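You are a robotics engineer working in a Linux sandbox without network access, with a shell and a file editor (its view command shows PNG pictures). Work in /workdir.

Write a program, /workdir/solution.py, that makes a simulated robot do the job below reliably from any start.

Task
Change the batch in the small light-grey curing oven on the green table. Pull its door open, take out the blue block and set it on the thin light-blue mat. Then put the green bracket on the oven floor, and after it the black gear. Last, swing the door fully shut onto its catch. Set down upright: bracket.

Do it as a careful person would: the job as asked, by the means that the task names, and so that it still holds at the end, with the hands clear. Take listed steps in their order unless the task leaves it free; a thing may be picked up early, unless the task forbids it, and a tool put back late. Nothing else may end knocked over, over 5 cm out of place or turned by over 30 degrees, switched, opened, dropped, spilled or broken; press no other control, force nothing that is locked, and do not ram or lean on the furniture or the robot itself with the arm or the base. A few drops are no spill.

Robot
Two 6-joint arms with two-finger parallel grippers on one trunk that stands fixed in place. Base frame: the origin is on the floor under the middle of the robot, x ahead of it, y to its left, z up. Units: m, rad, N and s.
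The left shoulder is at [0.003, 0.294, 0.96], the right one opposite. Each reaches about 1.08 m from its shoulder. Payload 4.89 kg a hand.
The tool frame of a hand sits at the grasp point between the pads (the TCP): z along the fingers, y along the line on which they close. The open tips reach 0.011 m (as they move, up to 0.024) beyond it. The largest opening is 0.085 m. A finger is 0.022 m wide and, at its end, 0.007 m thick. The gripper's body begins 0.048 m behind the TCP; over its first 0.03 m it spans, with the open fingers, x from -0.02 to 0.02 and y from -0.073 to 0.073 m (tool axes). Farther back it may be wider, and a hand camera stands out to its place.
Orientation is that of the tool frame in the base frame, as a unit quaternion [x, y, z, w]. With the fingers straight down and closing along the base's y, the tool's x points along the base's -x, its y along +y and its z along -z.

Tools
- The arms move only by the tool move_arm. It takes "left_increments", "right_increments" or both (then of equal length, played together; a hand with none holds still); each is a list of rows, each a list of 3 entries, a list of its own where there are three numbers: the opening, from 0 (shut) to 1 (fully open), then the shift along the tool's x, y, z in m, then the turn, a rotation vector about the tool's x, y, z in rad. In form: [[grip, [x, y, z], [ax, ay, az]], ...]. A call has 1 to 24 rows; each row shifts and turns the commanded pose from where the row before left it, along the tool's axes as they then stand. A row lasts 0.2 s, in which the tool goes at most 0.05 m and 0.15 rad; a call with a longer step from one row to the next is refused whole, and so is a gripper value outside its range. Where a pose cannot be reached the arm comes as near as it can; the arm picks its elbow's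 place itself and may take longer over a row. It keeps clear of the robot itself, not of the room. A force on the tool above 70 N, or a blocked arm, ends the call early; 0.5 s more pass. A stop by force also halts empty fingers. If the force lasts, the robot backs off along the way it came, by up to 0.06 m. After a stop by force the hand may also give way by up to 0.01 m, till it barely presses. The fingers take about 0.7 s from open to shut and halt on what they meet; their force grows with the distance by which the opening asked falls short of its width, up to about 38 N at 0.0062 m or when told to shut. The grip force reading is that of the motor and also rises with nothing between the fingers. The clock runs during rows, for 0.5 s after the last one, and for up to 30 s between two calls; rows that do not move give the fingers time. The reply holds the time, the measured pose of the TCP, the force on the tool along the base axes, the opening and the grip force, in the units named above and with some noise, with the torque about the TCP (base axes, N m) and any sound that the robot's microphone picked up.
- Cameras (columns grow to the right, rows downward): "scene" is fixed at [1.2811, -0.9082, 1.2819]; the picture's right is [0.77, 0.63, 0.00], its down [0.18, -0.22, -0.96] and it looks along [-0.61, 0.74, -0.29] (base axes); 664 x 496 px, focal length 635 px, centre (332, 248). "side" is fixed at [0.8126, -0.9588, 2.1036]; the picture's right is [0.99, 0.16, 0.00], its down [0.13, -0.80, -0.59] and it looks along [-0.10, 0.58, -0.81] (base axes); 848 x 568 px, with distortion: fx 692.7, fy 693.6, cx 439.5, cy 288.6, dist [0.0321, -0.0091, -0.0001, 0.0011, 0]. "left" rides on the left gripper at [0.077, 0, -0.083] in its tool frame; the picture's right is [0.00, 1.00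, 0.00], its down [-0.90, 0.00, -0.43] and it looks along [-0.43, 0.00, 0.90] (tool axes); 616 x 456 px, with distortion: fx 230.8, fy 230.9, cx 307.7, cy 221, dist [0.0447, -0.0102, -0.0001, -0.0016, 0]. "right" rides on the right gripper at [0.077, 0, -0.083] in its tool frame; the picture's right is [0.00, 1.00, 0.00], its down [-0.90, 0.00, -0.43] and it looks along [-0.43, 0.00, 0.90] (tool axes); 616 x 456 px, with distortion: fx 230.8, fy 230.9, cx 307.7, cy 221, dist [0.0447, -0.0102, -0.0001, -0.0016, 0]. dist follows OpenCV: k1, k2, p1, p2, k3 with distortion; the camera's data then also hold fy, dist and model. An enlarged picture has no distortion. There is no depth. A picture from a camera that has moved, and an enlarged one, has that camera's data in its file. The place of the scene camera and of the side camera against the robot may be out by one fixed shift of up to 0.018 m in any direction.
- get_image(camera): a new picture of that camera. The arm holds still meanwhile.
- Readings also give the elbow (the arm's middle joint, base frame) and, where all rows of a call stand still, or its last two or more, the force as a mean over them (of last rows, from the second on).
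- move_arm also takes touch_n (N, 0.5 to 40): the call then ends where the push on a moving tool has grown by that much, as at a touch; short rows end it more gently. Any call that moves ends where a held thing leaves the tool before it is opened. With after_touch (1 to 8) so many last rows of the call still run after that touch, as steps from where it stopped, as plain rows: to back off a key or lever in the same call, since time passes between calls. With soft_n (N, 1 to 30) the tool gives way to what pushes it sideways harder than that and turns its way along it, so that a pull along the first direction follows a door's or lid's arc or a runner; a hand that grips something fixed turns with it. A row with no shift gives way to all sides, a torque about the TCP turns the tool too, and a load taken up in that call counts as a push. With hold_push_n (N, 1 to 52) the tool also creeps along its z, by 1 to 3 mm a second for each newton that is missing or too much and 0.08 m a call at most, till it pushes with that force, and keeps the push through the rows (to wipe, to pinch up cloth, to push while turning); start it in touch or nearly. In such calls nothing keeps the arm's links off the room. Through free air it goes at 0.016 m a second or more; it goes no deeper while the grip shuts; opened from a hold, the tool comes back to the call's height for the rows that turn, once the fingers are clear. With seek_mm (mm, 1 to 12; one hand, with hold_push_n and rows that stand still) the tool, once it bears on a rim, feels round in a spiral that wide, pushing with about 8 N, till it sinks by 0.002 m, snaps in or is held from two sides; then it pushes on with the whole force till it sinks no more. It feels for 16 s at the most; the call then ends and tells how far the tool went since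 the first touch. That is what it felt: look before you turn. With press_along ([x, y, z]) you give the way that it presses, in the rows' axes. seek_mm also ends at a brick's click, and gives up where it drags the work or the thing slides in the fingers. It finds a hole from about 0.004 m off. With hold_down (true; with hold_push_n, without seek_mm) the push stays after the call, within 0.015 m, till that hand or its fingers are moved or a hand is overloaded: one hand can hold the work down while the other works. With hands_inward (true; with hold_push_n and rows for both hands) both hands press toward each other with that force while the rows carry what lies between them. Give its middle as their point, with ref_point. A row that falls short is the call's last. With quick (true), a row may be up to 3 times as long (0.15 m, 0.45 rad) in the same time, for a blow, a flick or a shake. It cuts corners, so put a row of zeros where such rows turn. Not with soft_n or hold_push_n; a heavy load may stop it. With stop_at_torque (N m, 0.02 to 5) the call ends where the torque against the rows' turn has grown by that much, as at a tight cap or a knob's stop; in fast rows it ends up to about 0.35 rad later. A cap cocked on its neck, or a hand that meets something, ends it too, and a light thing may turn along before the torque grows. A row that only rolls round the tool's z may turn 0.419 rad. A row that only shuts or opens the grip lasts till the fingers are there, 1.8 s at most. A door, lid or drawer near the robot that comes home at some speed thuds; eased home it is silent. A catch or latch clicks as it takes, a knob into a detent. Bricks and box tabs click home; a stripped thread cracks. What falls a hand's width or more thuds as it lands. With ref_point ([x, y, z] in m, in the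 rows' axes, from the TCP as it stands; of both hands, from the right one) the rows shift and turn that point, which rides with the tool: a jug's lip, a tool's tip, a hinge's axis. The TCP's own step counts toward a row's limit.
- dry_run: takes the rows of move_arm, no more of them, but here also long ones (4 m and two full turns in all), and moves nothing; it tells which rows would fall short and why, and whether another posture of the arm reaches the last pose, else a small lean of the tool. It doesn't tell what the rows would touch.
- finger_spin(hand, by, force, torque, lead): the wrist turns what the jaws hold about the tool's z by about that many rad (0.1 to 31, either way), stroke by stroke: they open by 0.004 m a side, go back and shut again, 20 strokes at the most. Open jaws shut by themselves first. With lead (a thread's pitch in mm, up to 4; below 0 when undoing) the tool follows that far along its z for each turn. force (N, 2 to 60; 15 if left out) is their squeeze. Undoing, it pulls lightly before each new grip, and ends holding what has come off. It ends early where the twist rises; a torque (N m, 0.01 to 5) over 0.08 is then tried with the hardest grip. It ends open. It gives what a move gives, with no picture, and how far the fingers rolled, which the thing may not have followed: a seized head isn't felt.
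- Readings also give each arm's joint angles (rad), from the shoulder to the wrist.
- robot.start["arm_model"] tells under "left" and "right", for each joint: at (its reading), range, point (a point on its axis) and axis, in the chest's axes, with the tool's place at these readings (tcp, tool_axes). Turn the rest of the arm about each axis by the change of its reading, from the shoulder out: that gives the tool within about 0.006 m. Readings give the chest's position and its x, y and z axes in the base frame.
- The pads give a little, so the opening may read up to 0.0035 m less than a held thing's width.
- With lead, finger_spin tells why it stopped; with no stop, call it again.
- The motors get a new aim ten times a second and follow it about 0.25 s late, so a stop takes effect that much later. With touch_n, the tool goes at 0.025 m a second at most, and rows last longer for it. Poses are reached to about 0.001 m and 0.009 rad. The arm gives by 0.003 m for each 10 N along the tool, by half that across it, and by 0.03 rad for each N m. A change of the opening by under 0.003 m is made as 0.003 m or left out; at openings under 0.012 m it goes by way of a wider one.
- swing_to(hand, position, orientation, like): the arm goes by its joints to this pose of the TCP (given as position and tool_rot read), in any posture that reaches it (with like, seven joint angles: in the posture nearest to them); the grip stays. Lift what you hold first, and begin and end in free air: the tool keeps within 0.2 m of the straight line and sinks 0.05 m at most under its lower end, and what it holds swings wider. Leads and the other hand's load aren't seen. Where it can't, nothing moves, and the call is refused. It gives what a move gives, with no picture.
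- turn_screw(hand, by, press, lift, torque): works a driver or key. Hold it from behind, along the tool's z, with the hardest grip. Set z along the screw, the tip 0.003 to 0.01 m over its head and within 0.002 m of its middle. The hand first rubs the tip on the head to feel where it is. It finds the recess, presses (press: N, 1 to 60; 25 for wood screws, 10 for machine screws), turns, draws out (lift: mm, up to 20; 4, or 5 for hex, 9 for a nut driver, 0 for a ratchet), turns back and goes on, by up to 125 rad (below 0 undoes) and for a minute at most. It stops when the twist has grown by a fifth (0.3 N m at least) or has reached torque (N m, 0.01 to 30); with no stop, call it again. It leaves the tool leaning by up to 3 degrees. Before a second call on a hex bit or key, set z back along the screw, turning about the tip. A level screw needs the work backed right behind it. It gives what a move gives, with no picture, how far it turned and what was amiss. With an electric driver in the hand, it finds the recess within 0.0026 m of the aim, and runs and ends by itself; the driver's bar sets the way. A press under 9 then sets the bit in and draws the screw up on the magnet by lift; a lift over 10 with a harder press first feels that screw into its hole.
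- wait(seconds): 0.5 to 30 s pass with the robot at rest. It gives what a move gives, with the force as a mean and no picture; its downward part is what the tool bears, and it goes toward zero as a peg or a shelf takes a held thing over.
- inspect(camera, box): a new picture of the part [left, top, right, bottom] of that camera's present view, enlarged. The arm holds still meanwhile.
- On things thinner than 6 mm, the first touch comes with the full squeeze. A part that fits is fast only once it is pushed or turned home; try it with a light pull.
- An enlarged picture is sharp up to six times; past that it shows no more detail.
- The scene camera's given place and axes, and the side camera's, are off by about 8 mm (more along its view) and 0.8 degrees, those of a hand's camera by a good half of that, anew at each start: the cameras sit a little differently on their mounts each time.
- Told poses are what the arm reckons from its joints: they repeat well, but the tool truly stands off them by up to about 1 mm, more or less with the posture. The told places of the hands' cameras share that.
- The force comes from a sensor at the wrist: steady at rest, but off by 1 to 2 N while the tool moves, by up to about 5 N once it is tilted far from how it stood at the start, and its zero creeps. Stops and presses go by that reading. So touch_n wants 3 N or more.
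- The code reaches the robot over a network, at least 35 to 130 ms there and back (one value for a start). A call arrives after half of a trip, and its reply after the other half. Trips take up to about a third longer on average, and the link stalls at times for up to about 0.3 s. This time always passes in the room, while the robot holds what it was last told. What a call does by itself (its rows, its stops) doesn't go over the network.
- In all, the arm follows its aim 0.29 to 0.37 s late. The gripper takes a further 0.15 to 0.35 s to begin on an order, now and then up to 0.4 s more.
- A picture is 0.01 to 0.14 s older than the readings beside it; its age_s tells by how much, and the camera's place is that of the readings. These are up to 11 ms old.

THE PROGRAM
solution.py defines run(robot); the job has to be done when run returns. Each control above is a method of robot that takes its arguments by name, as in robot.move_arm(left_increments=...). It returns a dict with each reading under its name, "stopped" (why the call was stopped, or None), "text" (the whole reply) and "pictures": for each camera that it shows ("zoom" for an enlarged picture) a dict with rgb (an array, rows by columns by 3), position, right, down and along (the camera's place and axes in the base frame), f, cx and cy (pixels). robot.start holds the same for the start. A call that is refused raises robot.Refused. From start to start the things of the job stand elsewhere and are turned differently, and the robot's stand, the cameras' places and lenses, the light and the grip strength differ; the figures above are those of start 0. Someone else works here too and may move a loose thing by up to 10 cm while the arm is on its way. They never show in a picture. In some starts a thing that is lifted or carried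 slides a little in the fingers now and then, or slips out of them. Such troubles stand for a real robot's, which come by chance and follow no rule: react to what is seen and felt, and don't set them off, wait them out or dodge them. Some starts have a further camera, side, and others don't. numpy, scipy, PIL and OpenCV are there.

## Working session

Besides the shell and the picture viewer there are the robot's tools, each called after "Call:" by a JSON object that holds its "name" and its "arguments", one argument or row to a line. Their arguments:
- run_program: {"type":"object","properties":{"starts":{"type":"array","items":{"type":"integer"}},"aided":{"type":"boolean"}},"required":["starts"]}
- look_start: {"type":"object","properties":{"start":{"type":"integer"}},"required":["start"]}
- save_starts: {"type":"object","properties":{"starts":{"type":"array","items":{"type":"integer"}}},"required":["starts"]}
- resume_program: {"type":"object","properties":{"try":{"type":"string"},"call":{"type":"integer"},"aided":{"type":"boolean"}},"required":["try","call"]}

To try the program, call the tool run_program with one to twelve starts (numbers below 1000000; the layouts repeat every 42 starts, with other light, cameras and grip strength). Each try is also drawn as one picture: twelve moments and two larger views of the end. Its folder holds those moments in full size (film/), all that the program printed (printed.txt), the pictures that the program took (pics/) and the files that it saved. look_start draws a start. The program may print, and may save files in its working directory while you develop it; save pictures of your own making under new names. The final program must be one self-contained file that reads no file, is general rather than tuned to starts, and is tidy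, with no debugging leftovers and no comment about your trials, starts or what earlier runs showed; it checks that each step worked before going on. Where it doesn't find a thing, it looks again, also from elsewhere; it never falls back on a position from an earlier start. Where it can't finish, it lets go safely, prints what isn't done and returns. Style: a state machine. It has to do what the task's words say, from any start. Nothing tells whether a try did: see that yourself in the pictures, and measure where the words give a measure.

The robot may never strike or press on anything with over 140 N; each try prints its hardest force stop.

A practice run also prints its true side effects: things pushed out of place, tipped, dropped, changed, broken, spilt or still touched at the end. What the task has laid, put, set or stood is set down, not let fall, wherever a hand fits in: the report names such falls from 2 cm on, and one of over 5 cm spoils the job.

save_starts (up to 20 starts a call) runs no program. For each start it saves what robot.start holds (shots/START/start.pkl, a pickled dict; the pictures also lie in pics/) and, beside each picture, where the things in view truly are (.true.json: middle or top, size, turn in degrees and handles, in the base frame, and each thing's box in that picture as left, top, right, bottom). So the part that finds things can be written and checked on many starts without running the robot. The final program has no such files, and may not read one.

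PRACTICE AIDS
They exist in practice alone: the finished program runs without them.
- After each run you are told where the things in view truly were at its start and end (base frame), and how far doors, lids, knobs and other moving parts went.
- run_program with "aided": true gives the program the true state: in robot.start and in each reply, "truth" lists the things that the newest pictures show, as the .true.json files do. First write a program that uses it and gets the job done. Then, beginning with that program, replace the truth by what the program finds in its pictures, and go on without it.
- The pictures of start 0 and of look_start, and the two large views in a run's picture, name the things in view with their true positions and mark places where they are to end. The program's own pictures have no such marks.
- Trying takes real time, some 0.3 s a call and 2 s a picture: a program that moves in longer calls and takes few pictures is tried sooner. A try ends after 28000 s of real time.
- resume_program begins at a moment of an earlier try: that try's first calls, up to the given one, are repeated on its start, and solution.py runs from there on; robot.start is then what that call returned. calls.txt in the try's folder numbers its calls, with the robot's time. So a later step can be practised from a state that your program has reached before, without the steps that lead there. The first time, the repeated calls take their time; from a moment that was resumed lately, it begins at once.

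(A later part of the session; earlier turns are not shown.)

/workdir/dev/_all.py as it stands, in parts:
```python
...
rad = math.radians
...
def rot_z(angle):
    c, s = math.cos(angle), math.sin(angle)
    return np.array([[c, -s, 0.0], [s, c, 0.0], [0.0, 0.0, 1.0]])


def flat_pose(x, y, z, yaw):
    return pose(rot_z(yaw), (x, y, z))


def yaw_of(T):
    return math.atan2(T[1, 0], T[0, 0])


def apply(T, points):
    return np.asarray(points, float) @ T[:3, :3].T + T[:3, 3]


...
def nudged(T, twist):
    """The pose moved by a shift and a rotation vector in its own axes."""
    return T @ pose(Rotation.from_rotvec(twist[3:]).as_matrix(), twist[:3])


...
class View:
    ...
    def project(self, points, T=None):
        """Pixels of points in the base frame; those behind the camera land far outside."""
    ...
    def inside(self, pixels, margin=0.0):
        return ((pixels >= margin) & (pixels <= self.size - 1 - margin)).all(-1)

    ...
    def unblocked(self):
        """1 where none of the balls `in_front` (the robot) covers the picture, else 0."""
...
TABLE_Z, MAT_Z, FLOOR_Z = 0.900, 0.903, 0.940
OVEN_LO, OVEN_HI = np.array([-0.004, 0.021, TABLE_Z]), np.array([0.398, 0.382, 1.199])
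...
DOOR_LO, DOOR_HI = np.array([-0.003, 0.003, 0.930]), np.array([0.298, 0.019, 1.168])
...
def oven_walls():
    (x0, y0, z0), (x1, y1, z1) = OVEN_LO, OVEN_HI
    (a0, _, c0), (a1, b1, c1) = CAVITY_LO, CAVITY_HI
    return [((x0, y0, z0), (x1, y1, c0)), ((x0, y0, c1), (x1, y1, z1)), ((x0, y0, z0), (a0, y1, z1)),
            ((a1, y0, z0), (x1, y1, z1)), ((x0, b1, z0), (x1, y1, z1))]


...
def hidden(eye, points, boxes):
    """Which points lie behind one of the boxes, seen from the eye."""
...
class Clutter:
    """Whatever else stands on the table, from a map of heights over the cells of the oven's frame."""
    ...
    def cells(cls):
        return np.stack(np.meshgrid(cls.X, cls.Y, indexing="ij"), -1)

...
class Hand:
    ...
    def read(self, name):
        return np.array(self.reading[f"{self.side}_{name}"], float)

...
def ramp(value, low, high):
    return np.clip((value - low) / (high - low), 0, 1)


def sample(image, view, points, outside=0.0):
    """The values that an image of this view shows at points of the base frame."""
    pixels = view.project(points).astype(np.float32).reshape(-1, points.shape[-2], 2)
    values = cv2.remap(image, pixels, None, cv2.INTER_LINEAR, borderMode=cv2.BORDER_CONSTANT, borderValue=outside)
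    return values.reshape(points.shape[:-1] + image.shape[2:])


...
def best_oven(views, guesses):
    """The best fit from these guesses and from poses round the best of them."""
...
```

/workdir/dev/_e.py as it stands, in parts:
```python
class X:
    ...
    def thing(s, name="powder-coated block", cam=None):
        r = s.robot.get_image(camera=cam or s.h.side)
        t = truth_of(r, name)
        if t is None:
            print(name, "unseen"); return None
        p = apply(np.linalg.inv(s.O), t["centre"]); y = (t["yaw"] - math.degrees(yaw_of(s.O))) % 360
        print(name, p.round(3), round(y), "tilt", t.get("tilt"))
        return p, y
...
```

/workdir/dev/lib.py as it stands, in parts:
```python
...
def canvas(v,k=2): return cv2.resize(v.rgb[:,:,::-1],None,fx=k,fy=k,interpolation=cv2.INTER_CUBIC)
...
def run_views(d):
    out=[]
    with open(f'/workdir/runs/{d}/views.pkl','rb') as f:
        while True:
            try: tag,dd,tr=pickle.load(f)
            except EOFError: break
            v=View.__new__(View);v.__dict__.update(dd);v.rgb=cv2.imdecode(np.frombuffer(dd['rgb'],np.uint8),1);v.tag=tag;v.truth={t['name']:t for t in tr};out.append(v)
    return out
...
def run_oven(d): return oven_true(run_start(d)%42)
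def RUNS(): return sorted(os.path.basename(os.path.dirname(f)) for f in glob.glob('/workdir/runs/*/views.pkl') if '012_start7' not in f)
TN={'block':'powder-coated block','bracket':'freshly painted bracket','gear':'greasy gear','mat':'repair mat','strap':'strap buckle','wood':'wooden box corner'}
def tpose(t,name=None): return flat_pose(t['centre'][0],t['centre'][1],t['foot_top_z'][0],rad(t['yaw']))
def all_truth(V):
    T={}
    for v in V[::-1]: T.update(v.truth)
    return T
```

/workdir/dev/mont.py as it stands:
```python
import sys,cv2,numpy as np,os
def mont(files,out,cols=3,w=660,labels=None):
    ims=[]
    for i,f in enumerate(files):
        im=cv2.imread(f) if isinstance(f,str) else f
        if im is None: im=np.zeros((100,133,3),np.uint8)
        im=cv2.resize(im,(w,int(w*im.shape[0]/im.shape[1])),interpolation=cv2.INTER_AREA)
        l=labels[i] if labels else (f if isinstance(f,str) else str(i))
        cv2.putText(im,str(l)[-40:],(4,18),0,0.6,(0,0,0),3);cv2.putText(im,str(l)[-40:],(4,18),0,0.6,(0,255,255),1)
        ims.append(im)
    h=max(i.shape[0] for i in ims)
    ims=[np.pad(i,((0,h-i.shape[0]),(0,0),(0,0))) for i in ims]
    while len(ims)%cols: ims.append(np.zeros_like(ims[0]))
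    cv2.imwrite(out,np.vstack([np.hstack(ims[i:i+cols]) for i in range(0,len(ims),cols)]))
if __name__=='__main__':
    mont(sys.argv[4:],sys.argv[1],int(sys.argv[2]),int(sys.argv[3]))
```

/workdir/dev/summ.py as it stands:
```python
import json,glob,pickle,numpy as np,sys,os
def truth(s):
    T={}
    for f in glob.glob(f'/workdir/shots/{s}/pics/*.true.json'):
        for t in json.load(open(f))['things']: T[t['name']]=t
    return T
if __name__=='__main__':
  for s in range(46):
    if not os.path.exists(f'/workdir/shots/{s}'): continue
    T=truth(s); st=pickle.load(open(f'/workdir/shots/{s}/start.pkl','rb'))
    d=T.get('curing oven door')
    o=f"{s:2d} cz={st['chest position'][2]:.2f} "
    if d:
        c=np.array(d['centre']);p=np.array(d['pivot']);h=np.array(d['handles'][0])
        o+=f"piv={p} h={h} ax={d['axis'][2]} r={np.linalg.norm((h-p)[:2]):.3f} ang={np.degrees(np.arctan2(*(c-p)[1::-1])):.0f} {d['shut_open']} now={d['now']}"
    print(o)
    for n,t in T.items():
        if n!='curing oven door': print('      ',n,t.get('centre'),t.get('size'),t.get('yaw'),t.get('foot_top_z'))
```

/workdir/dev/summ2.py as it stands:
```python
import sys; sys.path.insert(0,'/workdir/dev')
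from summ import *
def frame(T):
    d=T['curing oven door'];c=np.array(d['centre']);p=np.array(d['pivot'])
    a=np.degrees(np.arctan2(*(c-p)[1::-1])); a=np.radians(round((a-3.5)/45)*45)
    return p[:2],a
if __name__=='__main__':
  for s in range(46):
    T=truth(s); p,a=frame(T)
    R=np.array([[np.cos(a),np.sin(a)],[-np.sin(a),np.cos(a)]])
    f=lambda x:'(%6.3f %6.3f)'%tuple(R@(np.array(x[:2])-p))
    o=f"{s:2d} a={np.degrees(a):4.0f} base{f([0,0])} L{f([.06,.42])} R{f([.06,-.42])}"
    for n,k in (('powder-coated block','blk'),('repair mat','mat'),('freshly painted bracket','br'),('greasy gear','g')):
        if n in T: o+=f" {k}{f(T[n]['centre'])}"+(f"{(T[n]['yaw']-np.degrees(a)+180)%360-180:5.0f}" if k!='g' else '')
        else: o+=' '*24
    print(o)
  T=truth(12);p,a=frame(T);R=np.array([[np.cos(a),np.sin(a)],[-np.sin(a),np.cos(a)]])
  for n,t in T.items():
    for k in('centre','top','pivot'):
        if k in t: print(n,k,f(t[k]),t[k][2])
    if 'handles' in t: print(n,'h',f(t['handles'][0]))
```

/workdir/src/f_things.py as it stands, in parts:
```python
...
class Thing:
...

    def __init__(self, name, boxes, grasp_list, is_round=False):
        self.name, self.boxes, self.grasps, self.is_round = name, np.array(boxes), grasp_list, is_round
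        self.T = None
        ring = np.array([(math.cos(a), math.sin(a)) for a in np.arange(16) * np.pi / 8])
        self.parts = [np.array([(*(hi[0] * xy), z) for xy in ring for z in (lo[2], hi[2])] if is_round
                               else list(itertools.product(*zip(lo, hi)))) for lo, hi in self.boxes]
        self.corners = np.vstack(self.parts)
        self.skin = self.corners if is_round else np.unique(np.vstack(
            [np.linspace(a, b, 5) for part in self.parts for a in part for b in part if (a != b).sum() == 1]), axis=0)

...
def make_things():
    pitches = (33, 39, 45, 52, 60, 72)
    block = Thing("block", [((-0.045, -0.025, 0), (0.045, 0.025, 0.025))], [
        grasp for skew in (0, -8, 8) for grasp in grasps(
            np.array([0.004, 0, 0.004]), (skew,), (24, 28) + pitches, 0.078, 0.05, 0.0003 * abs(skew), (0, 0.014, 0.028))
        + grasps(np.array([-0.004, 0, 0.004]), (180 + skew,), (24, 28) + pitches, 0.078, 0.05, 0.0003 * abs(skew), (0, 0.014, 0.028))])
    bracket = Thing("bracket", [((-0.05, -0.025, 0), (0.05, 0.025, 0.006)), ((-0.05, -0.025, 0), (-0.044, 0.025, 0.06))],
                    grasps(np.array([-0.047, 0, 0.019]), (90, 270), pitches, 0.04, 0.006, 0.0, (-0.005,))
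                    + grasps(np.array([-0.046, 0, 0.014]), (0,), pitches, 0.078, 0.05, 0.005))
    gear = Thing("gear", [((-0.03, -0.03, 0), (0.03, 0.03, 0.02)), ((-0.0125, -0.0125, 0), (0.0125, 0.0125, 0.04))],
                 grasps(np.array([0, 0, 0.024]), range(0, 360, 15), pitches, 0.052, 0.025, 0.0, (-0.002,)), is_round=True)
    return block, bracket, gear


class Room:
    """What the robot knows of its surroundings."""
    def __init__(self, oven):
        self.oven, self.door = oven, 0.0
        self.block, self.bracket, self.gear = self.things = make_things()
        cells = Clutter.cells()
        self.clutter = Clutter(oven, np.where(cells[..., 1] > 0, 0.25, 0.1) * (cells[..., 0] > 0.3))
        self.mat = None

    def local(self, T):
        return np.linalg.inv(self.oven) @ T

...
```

View /workdir/dev/m1.png

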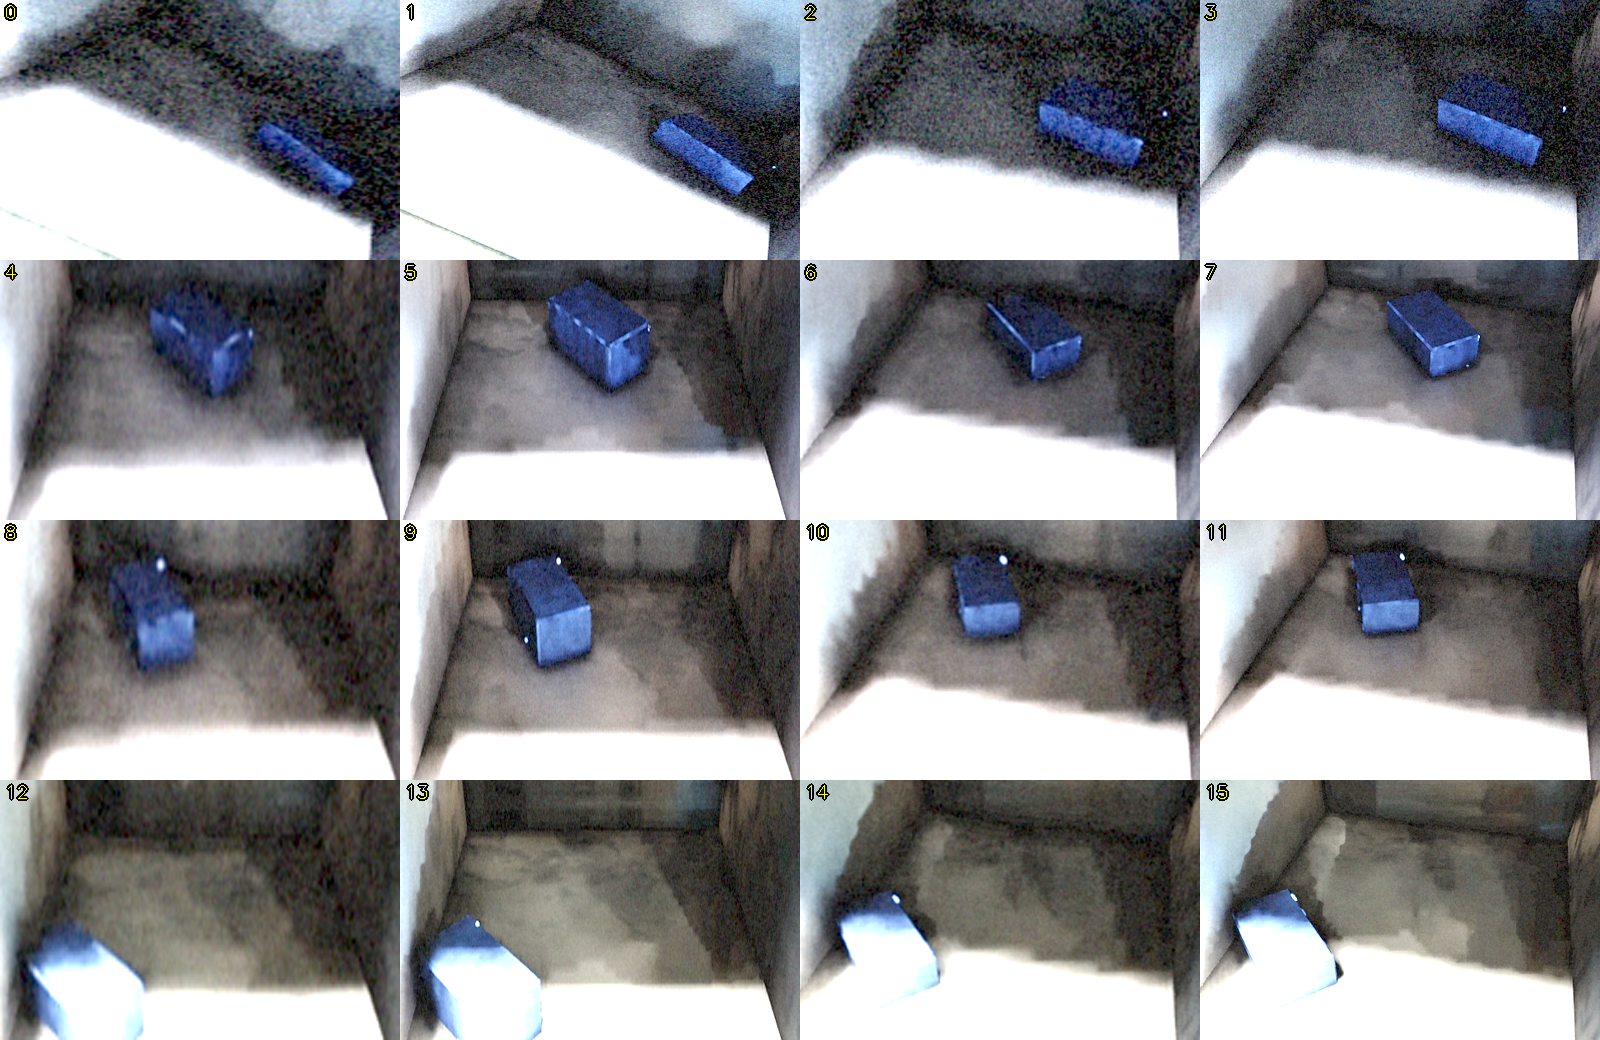

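```bash
cd /workdir; cat > src/g_sight.py <<'E'
# ---------------------------------------------------------------------------
# Seeing the loose things, the mat and the clutter
# ---------------------------------------------------------------------------

MAT_HALF = np.array([0.125, 0.2])


def shielded(room, eye, points):
    """Whether the oven or its door hides points from the eye; all in the oven's frame."""
    turn = rot_z(-room.door)
    return hidden(eye, points, np.array(oven_walls())) | hidden(eye @ turn, points @ turn, [(DOOR_LO, DOOR_HI)])


def in_sight(room, view, points):
    """Which points of the oven's frame the view can show."""
    return (sample(view.unblocked(), view, apply(room.oven, points)) > 0.5) & ~shielded(room, room.local(view.T)[:3, 3], points)


def tones(view):
    """Brightness, and the logarithms of red and of blue over green, with the grain smoothed out."""
    rgb = cv2.GaussianBlur(view.rgb.astype(np.float32), (0, 0), 1.0 if view.f[0] < 300 else 2.0) + 1.0
    return np.dstack([rgb.max(-1), np.log(rgb[..., 0] / rgb[..., 1]), np.log(rgb[..., 2] / rgb[..., 1])])


def table_tone(room, views):
    """The table's usual brightness and tint in the views of one camera."""
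    points = np.array(list(itertools.product(np.arange(0.42, 0.8, 0.01), np.arange(-0.3, -0.1, 0.01), [TABLE_Z])))
    return np.median(np.vstack([sample(tones(view), view, apply(room.oven, points))[in_sight(room, view, points)]
                                for view in views]), 0)


def likeness(room, view, name):
    """How much each pixel looks like the named thing, from 0 to 1."""
    tone = tones(view)
    light, red, blue = tone[..., 0] / room.tone[0], tone[..., 1] - room.tone[1], tone[..., 2] - room.tone[2]
    if name == "block":
        return ramp(blue - 0.5 * red, 0.36, 0.56)
    if name == "bracket":
        return ramp(-red, 0.2, 0.4) * ramp(-blue, 0.0, 0.2)
    if name == "gear":
        return ramp(light, 0.55, 0.35) * ramp(np.hypot(red, blue - 0.1), 0.55, 0.35)
    mat = ramp(blue - red, 0.05, 0.11) * ramp(blue - red, 0.55, 0.45) * ramp(light, 0.45, 0.6)
    if name == "mat":
        return mat
    return np.maximum(mat, ramp(np.abs(red), 0.09, 0.05) * ramp(np.abs(blue), 0.14, 0.09) * ramp(light, 0.25, 0.4))


def from_above(room, view, image, z):
    """The image laid out on the table's cells at height z; NaN where the view can't show them."""
    points = np.insert(Clutter.cells(), 2, z, -1)
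    return np.where(in_sight(room, view, points), sample(image.astype(np.float32), view, apply(room.oven, points)), np.nan)


def find_mat(room, views):
    """The mat's pose, or None."""
    votes = np.array([from_above(room, view, likeness(room, view, "mat"), MAT_Z) - 0.5 for view in views])
    votes = (np.nansum(votes, 0) / np.maximum(np.isfinite(votes).sum(0), 1)).astype(np.float32)
    square = np.stack(np.meshgrid(*[np.arange(-25, 26) * Clutter.CELL] * 2, indexing="ij"), -1)
    best = (0.0, None)
    for yaw in np.radians(np.arange(0, 180, 2)):
        shape = ramp((MAT_HALF - np.abs(square @ rot_z(yaw)[:2, :2])).min(-1), -0.005, 0.005)
        score = cv2.filter2D(votes, -1, (shape / shape.sum()).astype(np.float32), borderType=cv2.BORDER_CONSTANT)
        i, j = np.unravel_index(score.argmax(), score.shape)
        best = max(best, (score[i, j], flat_pose(Clutter.X[i], Clutter.Y[j], MAT_Z, yaw)), key=lambda fit: fit[0])
    return room.oven @ best[1] if best[0] > 0.2 else None


def find_clutter(room, views):
    """Heights of what stands on the table: each cell is filled up to where some view sees past it onto bare ground."""
    grounds = [cv2.erode(likeness(room, view, "ground"), np.ones((3, 3))) for view in views]
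    filled = np.ones(Clutter.cells().shape[:2], bool)
    heights = np.zeros(filled.shape)
    for z in np.arange(0.004, 0.25, Clutter.CELL):
        for view, ground in zip(views, grounds):
            filled &= ~(from_above(room, view, ground, TABLE_Z + z) > 0.5)
        heights += filled * Clutter.CELL
    return heights


class Patch:
    """The part of a view round a thing: 1 where it shows the thing's colour, -1 where not, 0 where it's blocked."""

    def __init__(self, view, evidence, centre):
        self.view = view
        pixels = view.project(centre + np.array(list(itertools.product((-0.09, 0.09), (-0.09, 0.09), (0.0, 0.06)))))
        self.corner, far = np.clip([pixels.min(0), pixels.max(0)], -20, view.size + 20)
        self.scale = 200 / max((far - self.corner).max(), 1)
        size = np.maximum((far - self.corner) * self.scale, 1).astype(int).tolist()
        self.values = cv2.warpAffine(evidence, self.scale * np.column_stack([np.eye(2), -self.corner]), size)
        depth = max((centre - view.T[:3, 3]) @ view.T[:3, 2], 0.1)
        self.pixel = depth / (view.f[0] * self.scale)
        self.weight = self.pixel ** 2 / depth

    def outline(self, thing, T):
        mask = np.zeros(self.values.shape, np.uint8)
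        pixels = ((self.view.project(apply(T, thing.corners)) - self.corner) * self.scale * 8).round().astype(np.int32)
        for part in np.split(pixels, len(thing.parts)):
            cv2.fillConvexPoly(mask, cv2.convexHull(part), 1, shift=3)
        return mask

    def score(self, thing, T):
        return self.weight * cv2.sumElems(cv2.copyTo(self.values, self.outline(thing, T)))[0]

    def match(self, thing, T):
        """The share of the thing's outline that its colour fills, less that of a rim round it; None if too little shows."""
        inner = self.outline(thing, T)
        distance = cv2.distanceTransform(1 - inner, cv2.DIST_L2, 3) * self.pixel
        shown = self.values != 0
        if (inner * shown).sum() * self.pixel ** 2 < 0.0009:
            return None
        rim = (distance > 0.004) & (distance < 0.016) & shown
        return float((self.values[(inner > 0) & shown] > 0).mean() - (self.values[rim] > 0).sum() / max(rim.sum(), 1))


def climb(score, x, steps):
    """The nearest top of a score, by trying steps along each axis and halving them."""
    x, top = np.array(x, float), score(x)
    for size in (1, 0.5, 0.25, 0.125):
        moves = np.vstack([np.diag(steps), -np.diag(steps)]) * size
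        moves = moves[moves.any(1)]
        for _ in range(12):
            before = top
            for move in moves:
                value = score(x + move)
                if value > top:
                    x, top = x + move, value
            if top == before:
                break
    return top, x


def evidence_of(room, view, thing, in_oven):
    shown = view.unblocked()
    if thing is room.gear and not in_oven:
        edge = np.array(list(itertools.product(*np.linspace(OVEN_LO + (0, 0, 0.035), OVEN_HI, 8).T)))
        pixels = view.project(apply(room.oven, edge))
        pixels = pixels[view.inside(pixels, -400)]
        if len(pixels):
            cv2.fillConvexPoly(shown, cv2.convexHull(pixels.round().astype(np.int32)), 0.0)
    return ((2 * likeness(room, view, thing.name) - 0.999) * shown).astype(np.float32)


def find_thing(room, views, thing, in_oven, near=None):
    """The pose of an upright thing in the oven or on the table and how well it matches the views, or None."""
    z = FLOOR_Z if in_oven else TABLE_Z
    evidence = [evidence_of(room, view, thing, in_oven) for view in views]
    votes = np.array([from_above(room, view, image, z + rise) for view, image in zip(views, evidence) for rise in (0.005, 0.02)])
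    votes = np.nansum(votes + 1, 0) / (np.isfinite(votes).sum(0) + 1)
    votes = ndimage.gaussian_filter(votes, 1.5) - 0.8 * ndimage.gaussian_filter(votes, 4)
    x, y = np.moveaxis(Clutter.cells(), -1, 0)
    region = (x > 0.03) & (x < 0.29) & (y > 0.02) & (y < 0.35) if in_oven else (y > -0.39) & (y < np.where(x > 0.41, 0.2, 0.01))
    if near is not None:
        region &= np.linalg.norm(Clutter.cells() - room.local(near)[:2, 3], axis=-1) < 0.14
    votes *= region
    peaks = np.argwhere((votes == ndimage.maximum_filter(votes, 5)) & (votes > max(0.05, 0.4 * votes.max())))
    found = []
    for i, j in peaks[np.argsort(-votes[tuple(peaks.T)])[:4]]:
        centre = apply(room.oven, (x[i, j], y[i, j], z))
        patches = [Patch(view, image, centre) for view, image in zip(views, evidence)
                   if in_sight(room, view, np.array([[x[i, j], y[i, j], z + 0.02]]))[0]]

        def score(p):
            return sum(patch.score(thing, flat_pose(p[0], p[1], z, p[2])) for patch in patches)

        steps = (0.006, 0.006, 0.0 if thing.is_round else 0.16)
        _, p = max((climb(score, (*centre[:2], yaw), steps) for yaw in thing.yaws), key=lambda fit: fit[0])
        T = flat_pose(p[0], p[1], z, p[2])
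        matches = sorted(m for m in (patch.match(thing, T) for patch in patches) if m is not None)
        if matches:
            found.append((T, float(np.mean(matches[len(matches) // 2 - (len(matches) == 2):]))))
    return max(found, key=lambda fit: fit[1], default=None)
E
python3 - <<'E'
p='/workdir/src/f_things.py';s=open(p).read()
s=s.replace("def __init__(self, name, boxes, grasp_list, is_round=False):","def __init__(self, name, boxes, yaws, grasp_list, is_round=False):")
s=s.replace("        self.T = None\n        ring","        self.yaws = np.radians(yaws)\n        self.T = None\n        ring")
s=s.replace('(0.045, 0.025, 0.025))], [','(0.045, 0.025, 0.025))], range(0, 180, 45), [')
s=s.replace('(-0.044, 0.025, 0.06))],\n','(-0.044, 0.025, 0.06))], range(0, 360, 45),\n')
s=s.replace('(0.0125, 0.0125, 0.04))],\n','(0.0125, 0.0125, 0.04))], [0],\n')
s=s.replace("        self.mat = None\n","        self.mat = self.tone = None\n")
open(p,'w').write(s)
E
cd dev; cat > t13.py <<'E'
from lib import *
import time
def load(d):
    V=run_views(d);T=all_truth(V);Sv=[v for v in V if v.tag=='survey'];O=run_oven(d)
    f=f'/workdir/runs/{d}/fit.pkl'
    if not os.path.exists(f) or 'refit' in os.environ: pickle.dump(best_oven(Sv,[O]),open(f,'wb'))
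    oven,mounts,n=pickle.load(open(f,'rb'))
    for v in V:
        if v.camera in mounts: v.T=nudged(v.told,mounts[v.camera])
    room=Room(oven);room.tone=table_tone(room,Sv)
    return V,T,Sv,room
def err(F,t,sym):
    if F is None: return 'None'
    P=tpose(t);e=(F[0][:2,3]-P[:2,3])*1000;a=(math.degrees(yaw_of(F[0])-yaw_of(P))+sym/2)%sym-sym/2
    return f'{e[0]:5.1f} {e[1]:5.1f} {a:4.0f} q{F[1]:.2f}'
if __name__=='__main__':
  ims=[]
  for d in (sys.argv[1:] or RUNS()):
    V,T,Sv,room=load(d);t=time.time();o=d[9:]
    o+=' mat '+err((find_mat(room,Sv),0),T[TN['mat']],180)[:-6]
    for th,sym in((room.bracket,360),(room.gear,1e-3)):
        o+=f' | {th.name[:2]} '+err(find_thing(room,Sv,th,False),T[TN[th.name]],sym)
    H=find_clutter(room,Sv)
    ims.append(cv2.resize(cv2.applyColorMap(np.clip(H.T[::-1]*1700,0,255).astype(np.uint8),cv2.COLORMAP_TURBO),(440,320),interpolation=0))
    room.door=rad(99)
    for tag in('inside','inside zoom'):
        o+=' | bl '+err(find_thing(room,[v for v in V if v.tag==tag],room.block,True),T[TN['block']],180)
    print(o,round(time.time()-t,1))
  mont(ims,'m1.png',4,440,RUNS())
E
python3 t13.py
```

```text
16 mat  -6.0   2.0    0 | br  -2.5   0.5    1 q0.97 | ge  -3.4   0.4   -0 q0.90 | bl  -2.6   1.9   -2 q0.97 | bl  -3.3   1.1    0 q0.98 1.7
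19 mat  -0.9  -2.8    0 | br  -1.1   1.5    1 q0.94 | ge  -3.7   1.8    0 q0.86 | bl  -2.2   0.1    2 q0.97 | bl  -2.2   0.1    1 q0.98 1.8
26 mat   0.1  -0.8    0 | br   0.2   1.1   -0 q0.97 | ge   1.2   1.9   -0 q0.89 | bl   1.3   3.4    0 q0.98 | bl   0.4   2.2    0 q0.99 1.8
42 mat   0.4   4.3   -1 | br  -0.6  -1.5    1 q0.95 | ge  -4.0   1.2    0 q0.85 | bl  -1.1   4.0    1 q0.99 | bl  -1.4   1.7    1 q0.99 1.9
43 mat  -3.1  -3.0    1 | br  -0.6   0.3    1 q0.96 | ge  -1.3   0.5   -0 q0.90 | bl  -1.0   1.9    2 q0.95 | bl  -1.0   1.9    1 q0.94 1.9
44 mat  -1.9   0.2    0 | br   0.2   3.3    1 q0.95 | ge  -2.0   2.8    0 q0.86 | bl   1.7   0.3    2 q0.98 | bl   1.7   1.8    0 q0.99 1.8
49 mat  -6.9   8.9   -0 | br   1.1   1.8   -0 q0.97 | ge   1.1   3.0    0 q0.96 | bl   1.6   1.6   -0 q0.98 | bl   2.4   2.4   -0 q0.99 0.8
50 mat  -0.0  -3.1    0 | br   0.5  -0.5    0 q0.96 | ge   1.5  -2.8    0 q0.91 | bl  -0.0   3.7    2 q0.89 | bl  -0.0   3.0    1 q0.90 1.8
55 mat   7.1   2.9    0 | br   1.8   1.4   -1 q0.95 | ge  -0.1   2.1   -0 q0.92 | bl   0.3   5.0   -2 q0.88 | bl   0.6   3.9   -2 q0.87 1.7
63 mat   3.6  -7.7    0 | br   0.4  -1.0   -0 q0.94 | ge  -0.5  -2.2    0 q0.90 | bl   2.6   0.3    3 q0.98 | bl   2.6   0.3    3 q0.99 1.7
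64 mat  -3.9  -1.4    0 | br  -0.4  -0.5    1 q0.97 | ge  -1.2   0.5    0 q0.92 | bl  -0.1   2.3    2 q0.98 | bl  -0.9   1.8    1 q0.99 1.8
73 mat   2.3  -0.9   -1 | br   1.4  -0.2    1 q0.95 | ge   0.2   0.3    0 q0.85 | bl   1.2   0.8    0 q0.97 | bl   0.3   0.9    1 q0.99 1.8Traceback (most recent call last):
  File "/workdir/dev/t13.py", line 20, in <module>
    o+=' mat '+err((find_mat(room,Sv),0),T[TN['mat']],180)[:-6]
               ~~~^^^^^^^^^^^^^^^^^^^^^^^^^^^^^^^^^^^^^^^^
  File "/workdir/dev/t13.py", line 14, in err
    P=tpose(t);e=(F[0][:2,3]-P[:2,3])*1000;a=(math.degrees(yaw_of(F[0])-yaw_of(P))+sym/2)%sym-sym/2
                  ~~~~^^^^^^
TypeError: 'NoneType' object is not subscriptable
```

View /workdir/dev/m1.png

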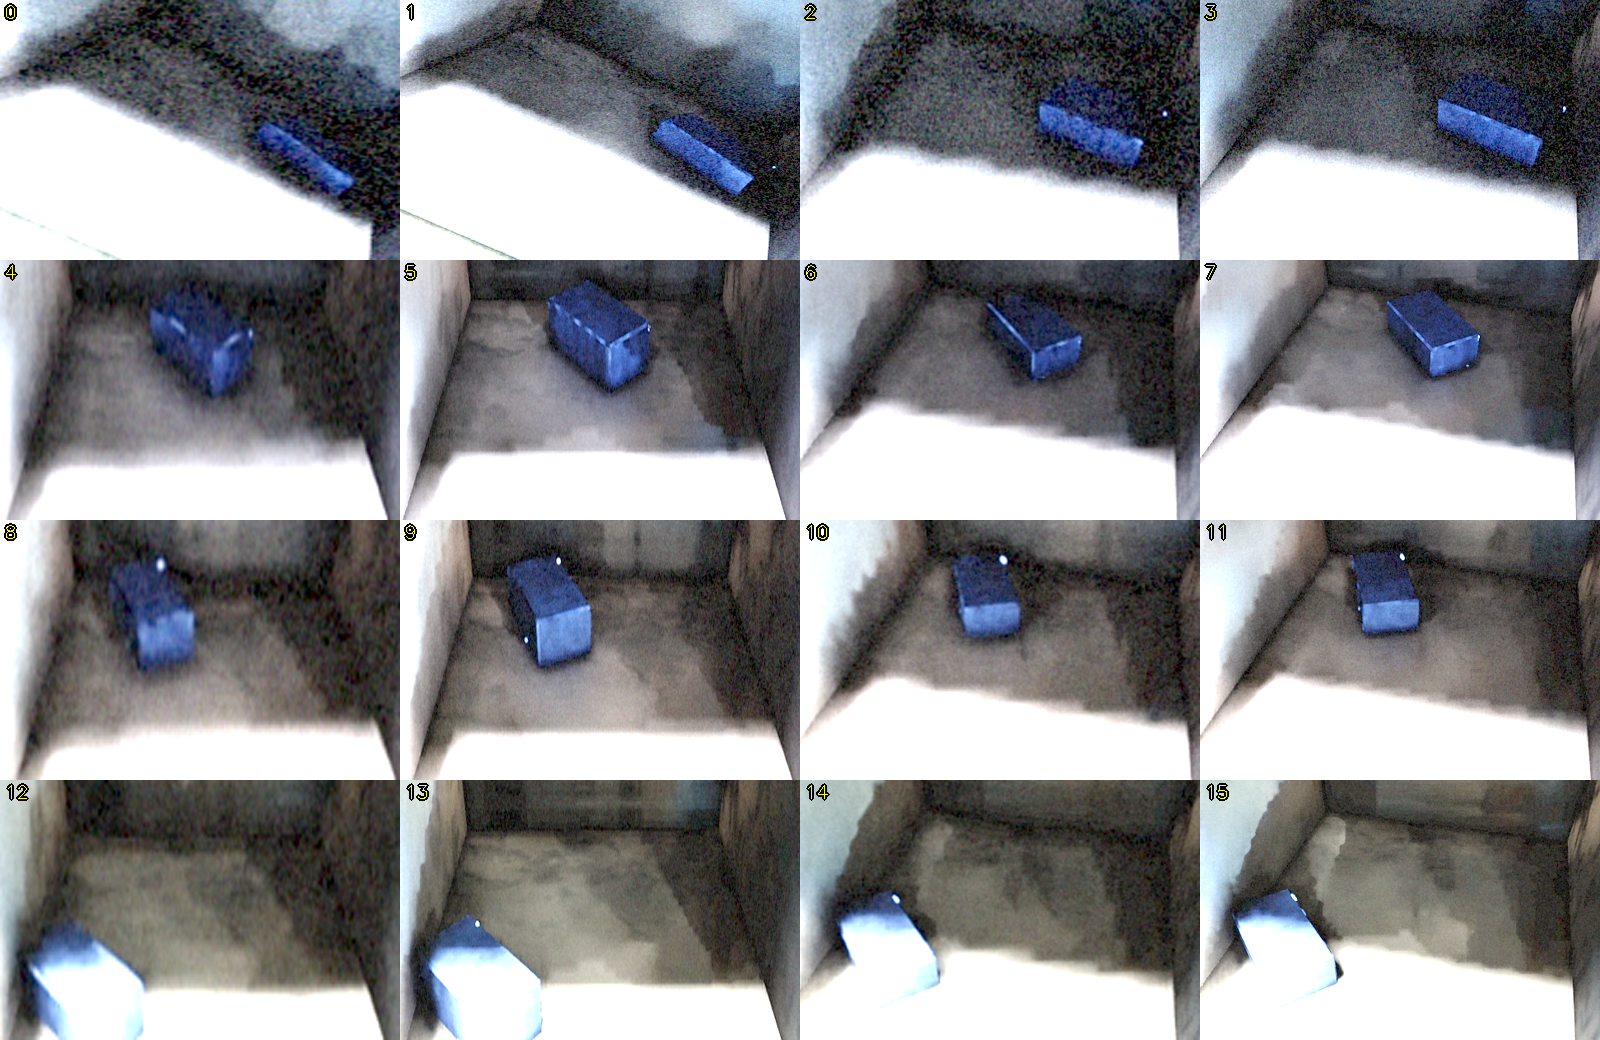

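```bash
cd /workdir/dev; cat > t14.py <<'E'
from t13 import *
ims=[]
for d in sys.argv[1:]:
    V,T,Sv,room=load(d);print(room.tone)
    for v in Sv[1:3]:
        ims+=[canvas(v,1)]+[cv2.cvtColor((255*likeness(room,v,k)).astype(np.uint8),cv2.COLOR_GRAY2BGR) for k in('mat','ground')]
mont(ims,'m1.png',3,480)
E
python3 t14.py 014_start74 014_start43
```

```text
[ 1.7437801e+02 -3.8158402e-02 -9.0094805e-02]
[ 1.8277853e+02 -9.9703763e-03 -2.3783188e-01]
```

View /workdir/dev/m1.png

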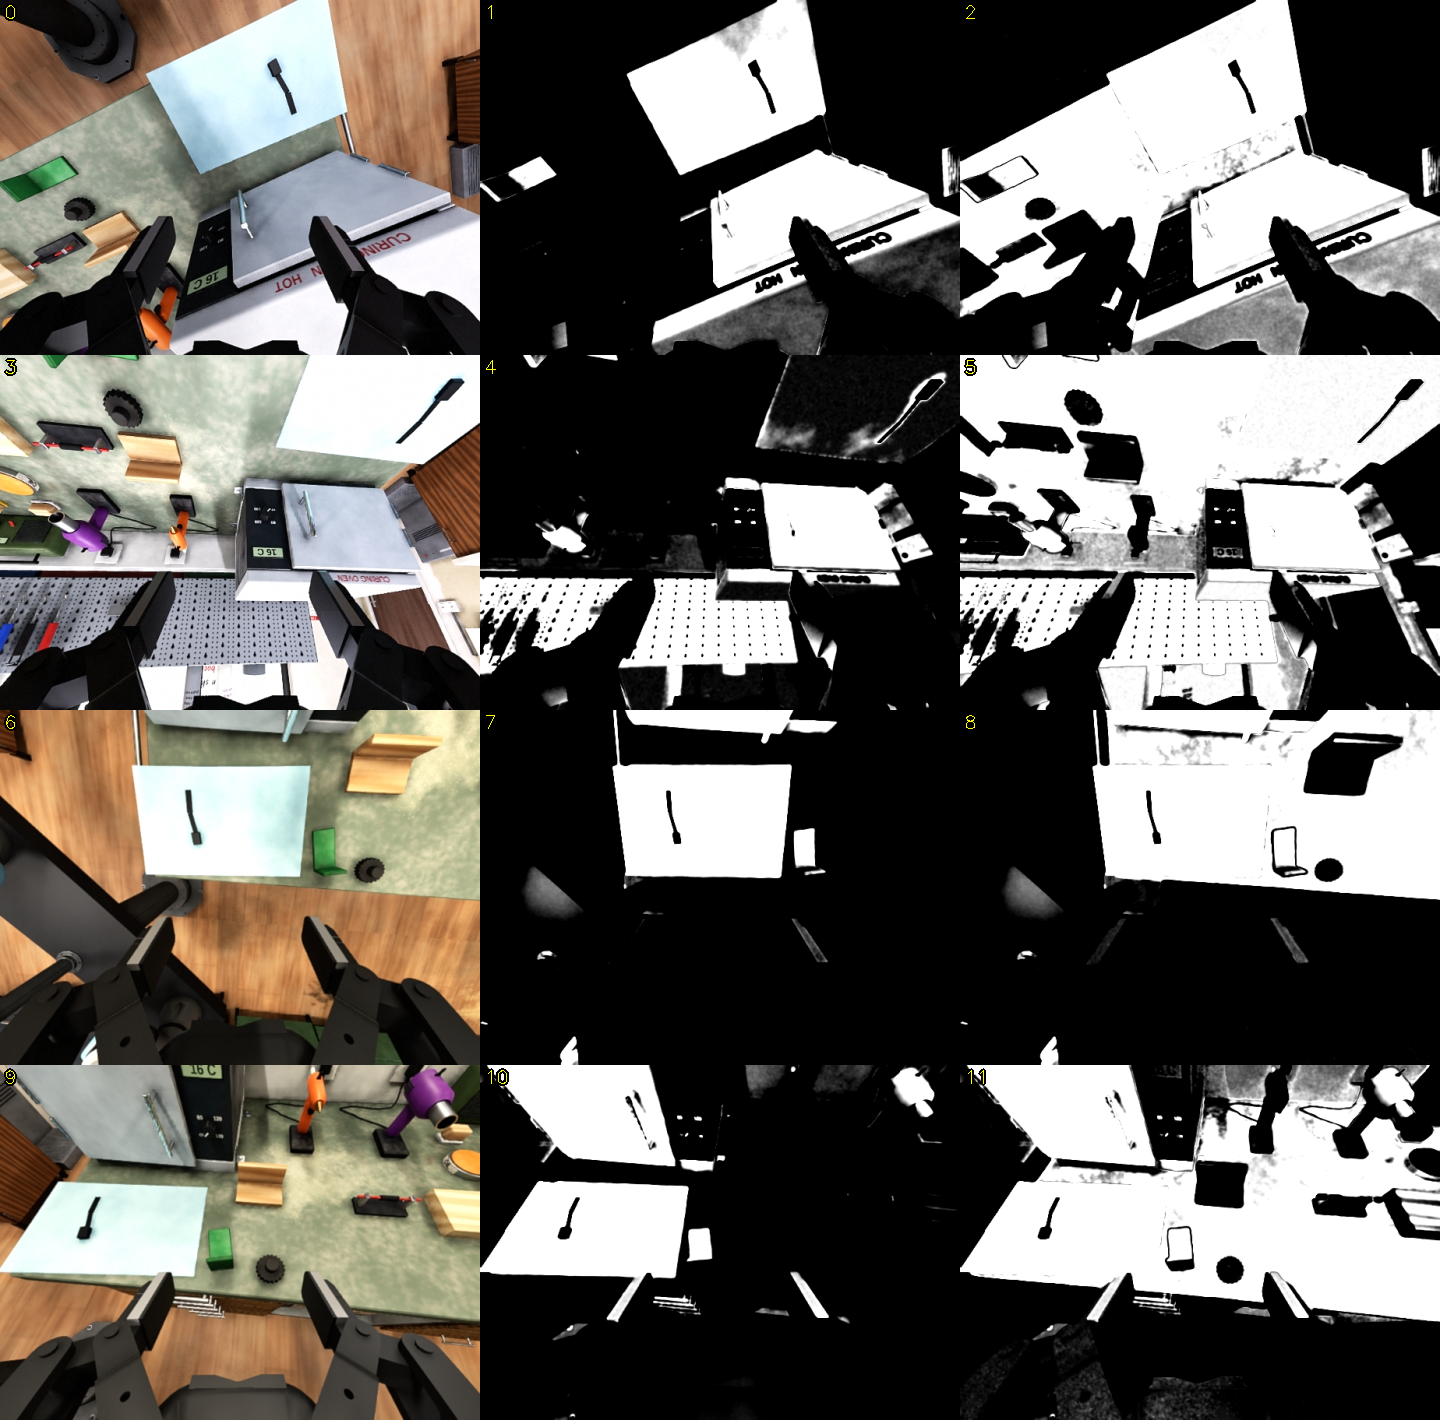

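```bash
cd /workdir; python3 - <<'E'
p='/workdir/src/g_sight.py';s=open(p).read()
a=s.index("    mat = ramp(blue - red, 0.05");b=s.index("def from_above")
s=s[:a]+'''    mat = ramp(blue - red, 0.05, 0.11) * ramp(np.hypot(red + 0.08, blue - 0.16), 0.24, 0.18) * ramp(light, 0.45, 0.6) * (red < 0.02)
    if name == "mat":
        return np.maximum(mat, cv2.blur(view.rgb.min(-1), (3, 3)) > 245)
    table = ramp(np.abs(red), 0.09, 0.05) * ramp(np.abs(blue), 0.14, 0.09) * ramp(light, 0.25, 0.4)
    return np.maximum(mat, table * (1 - 0.6 * ramp(tone[..., 0], 235, 250)))


'''+s[b:]
s=s.replace('''        for view, ground in zip(views, grounds):
            filled &= ~(from_above(room, view, ground, TABLE_Z + z) > 0.5)
''','''        filled &= np.nansum([from_above(room, view, ground, TABLE_Z + z) for view, ground in zip(views, grounds)], 0) < 0.7
''')
open(p,'w').write(s)
E
cd dev; python3 t13.py | cut -c1-24
```

```text
16 mat  -6.0   2.0    0 
19 mat  -0.9  -2.8    0 
26 mat   0.1  -0.8    0 
42 mat   0.4   4.3   -1 
43 mat  -3.1  -3.0    1 
44 mat  -1.9   0.2    0 
49 mat  -6.9   8.9   -0 
50 mat  -0.0  -3.1    0 
55 mat   7.1   2.9    0 
63 mat   3.6  -7.7    0 
64 mat  -3.9  -1.4    0 
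73 mat   2.3  -0.9   -1 
74 mat  -0.1  -8.4   -1 
76 mat  -3.3  -5.6    0 
80 mat   4.8   1.6   -0 
```

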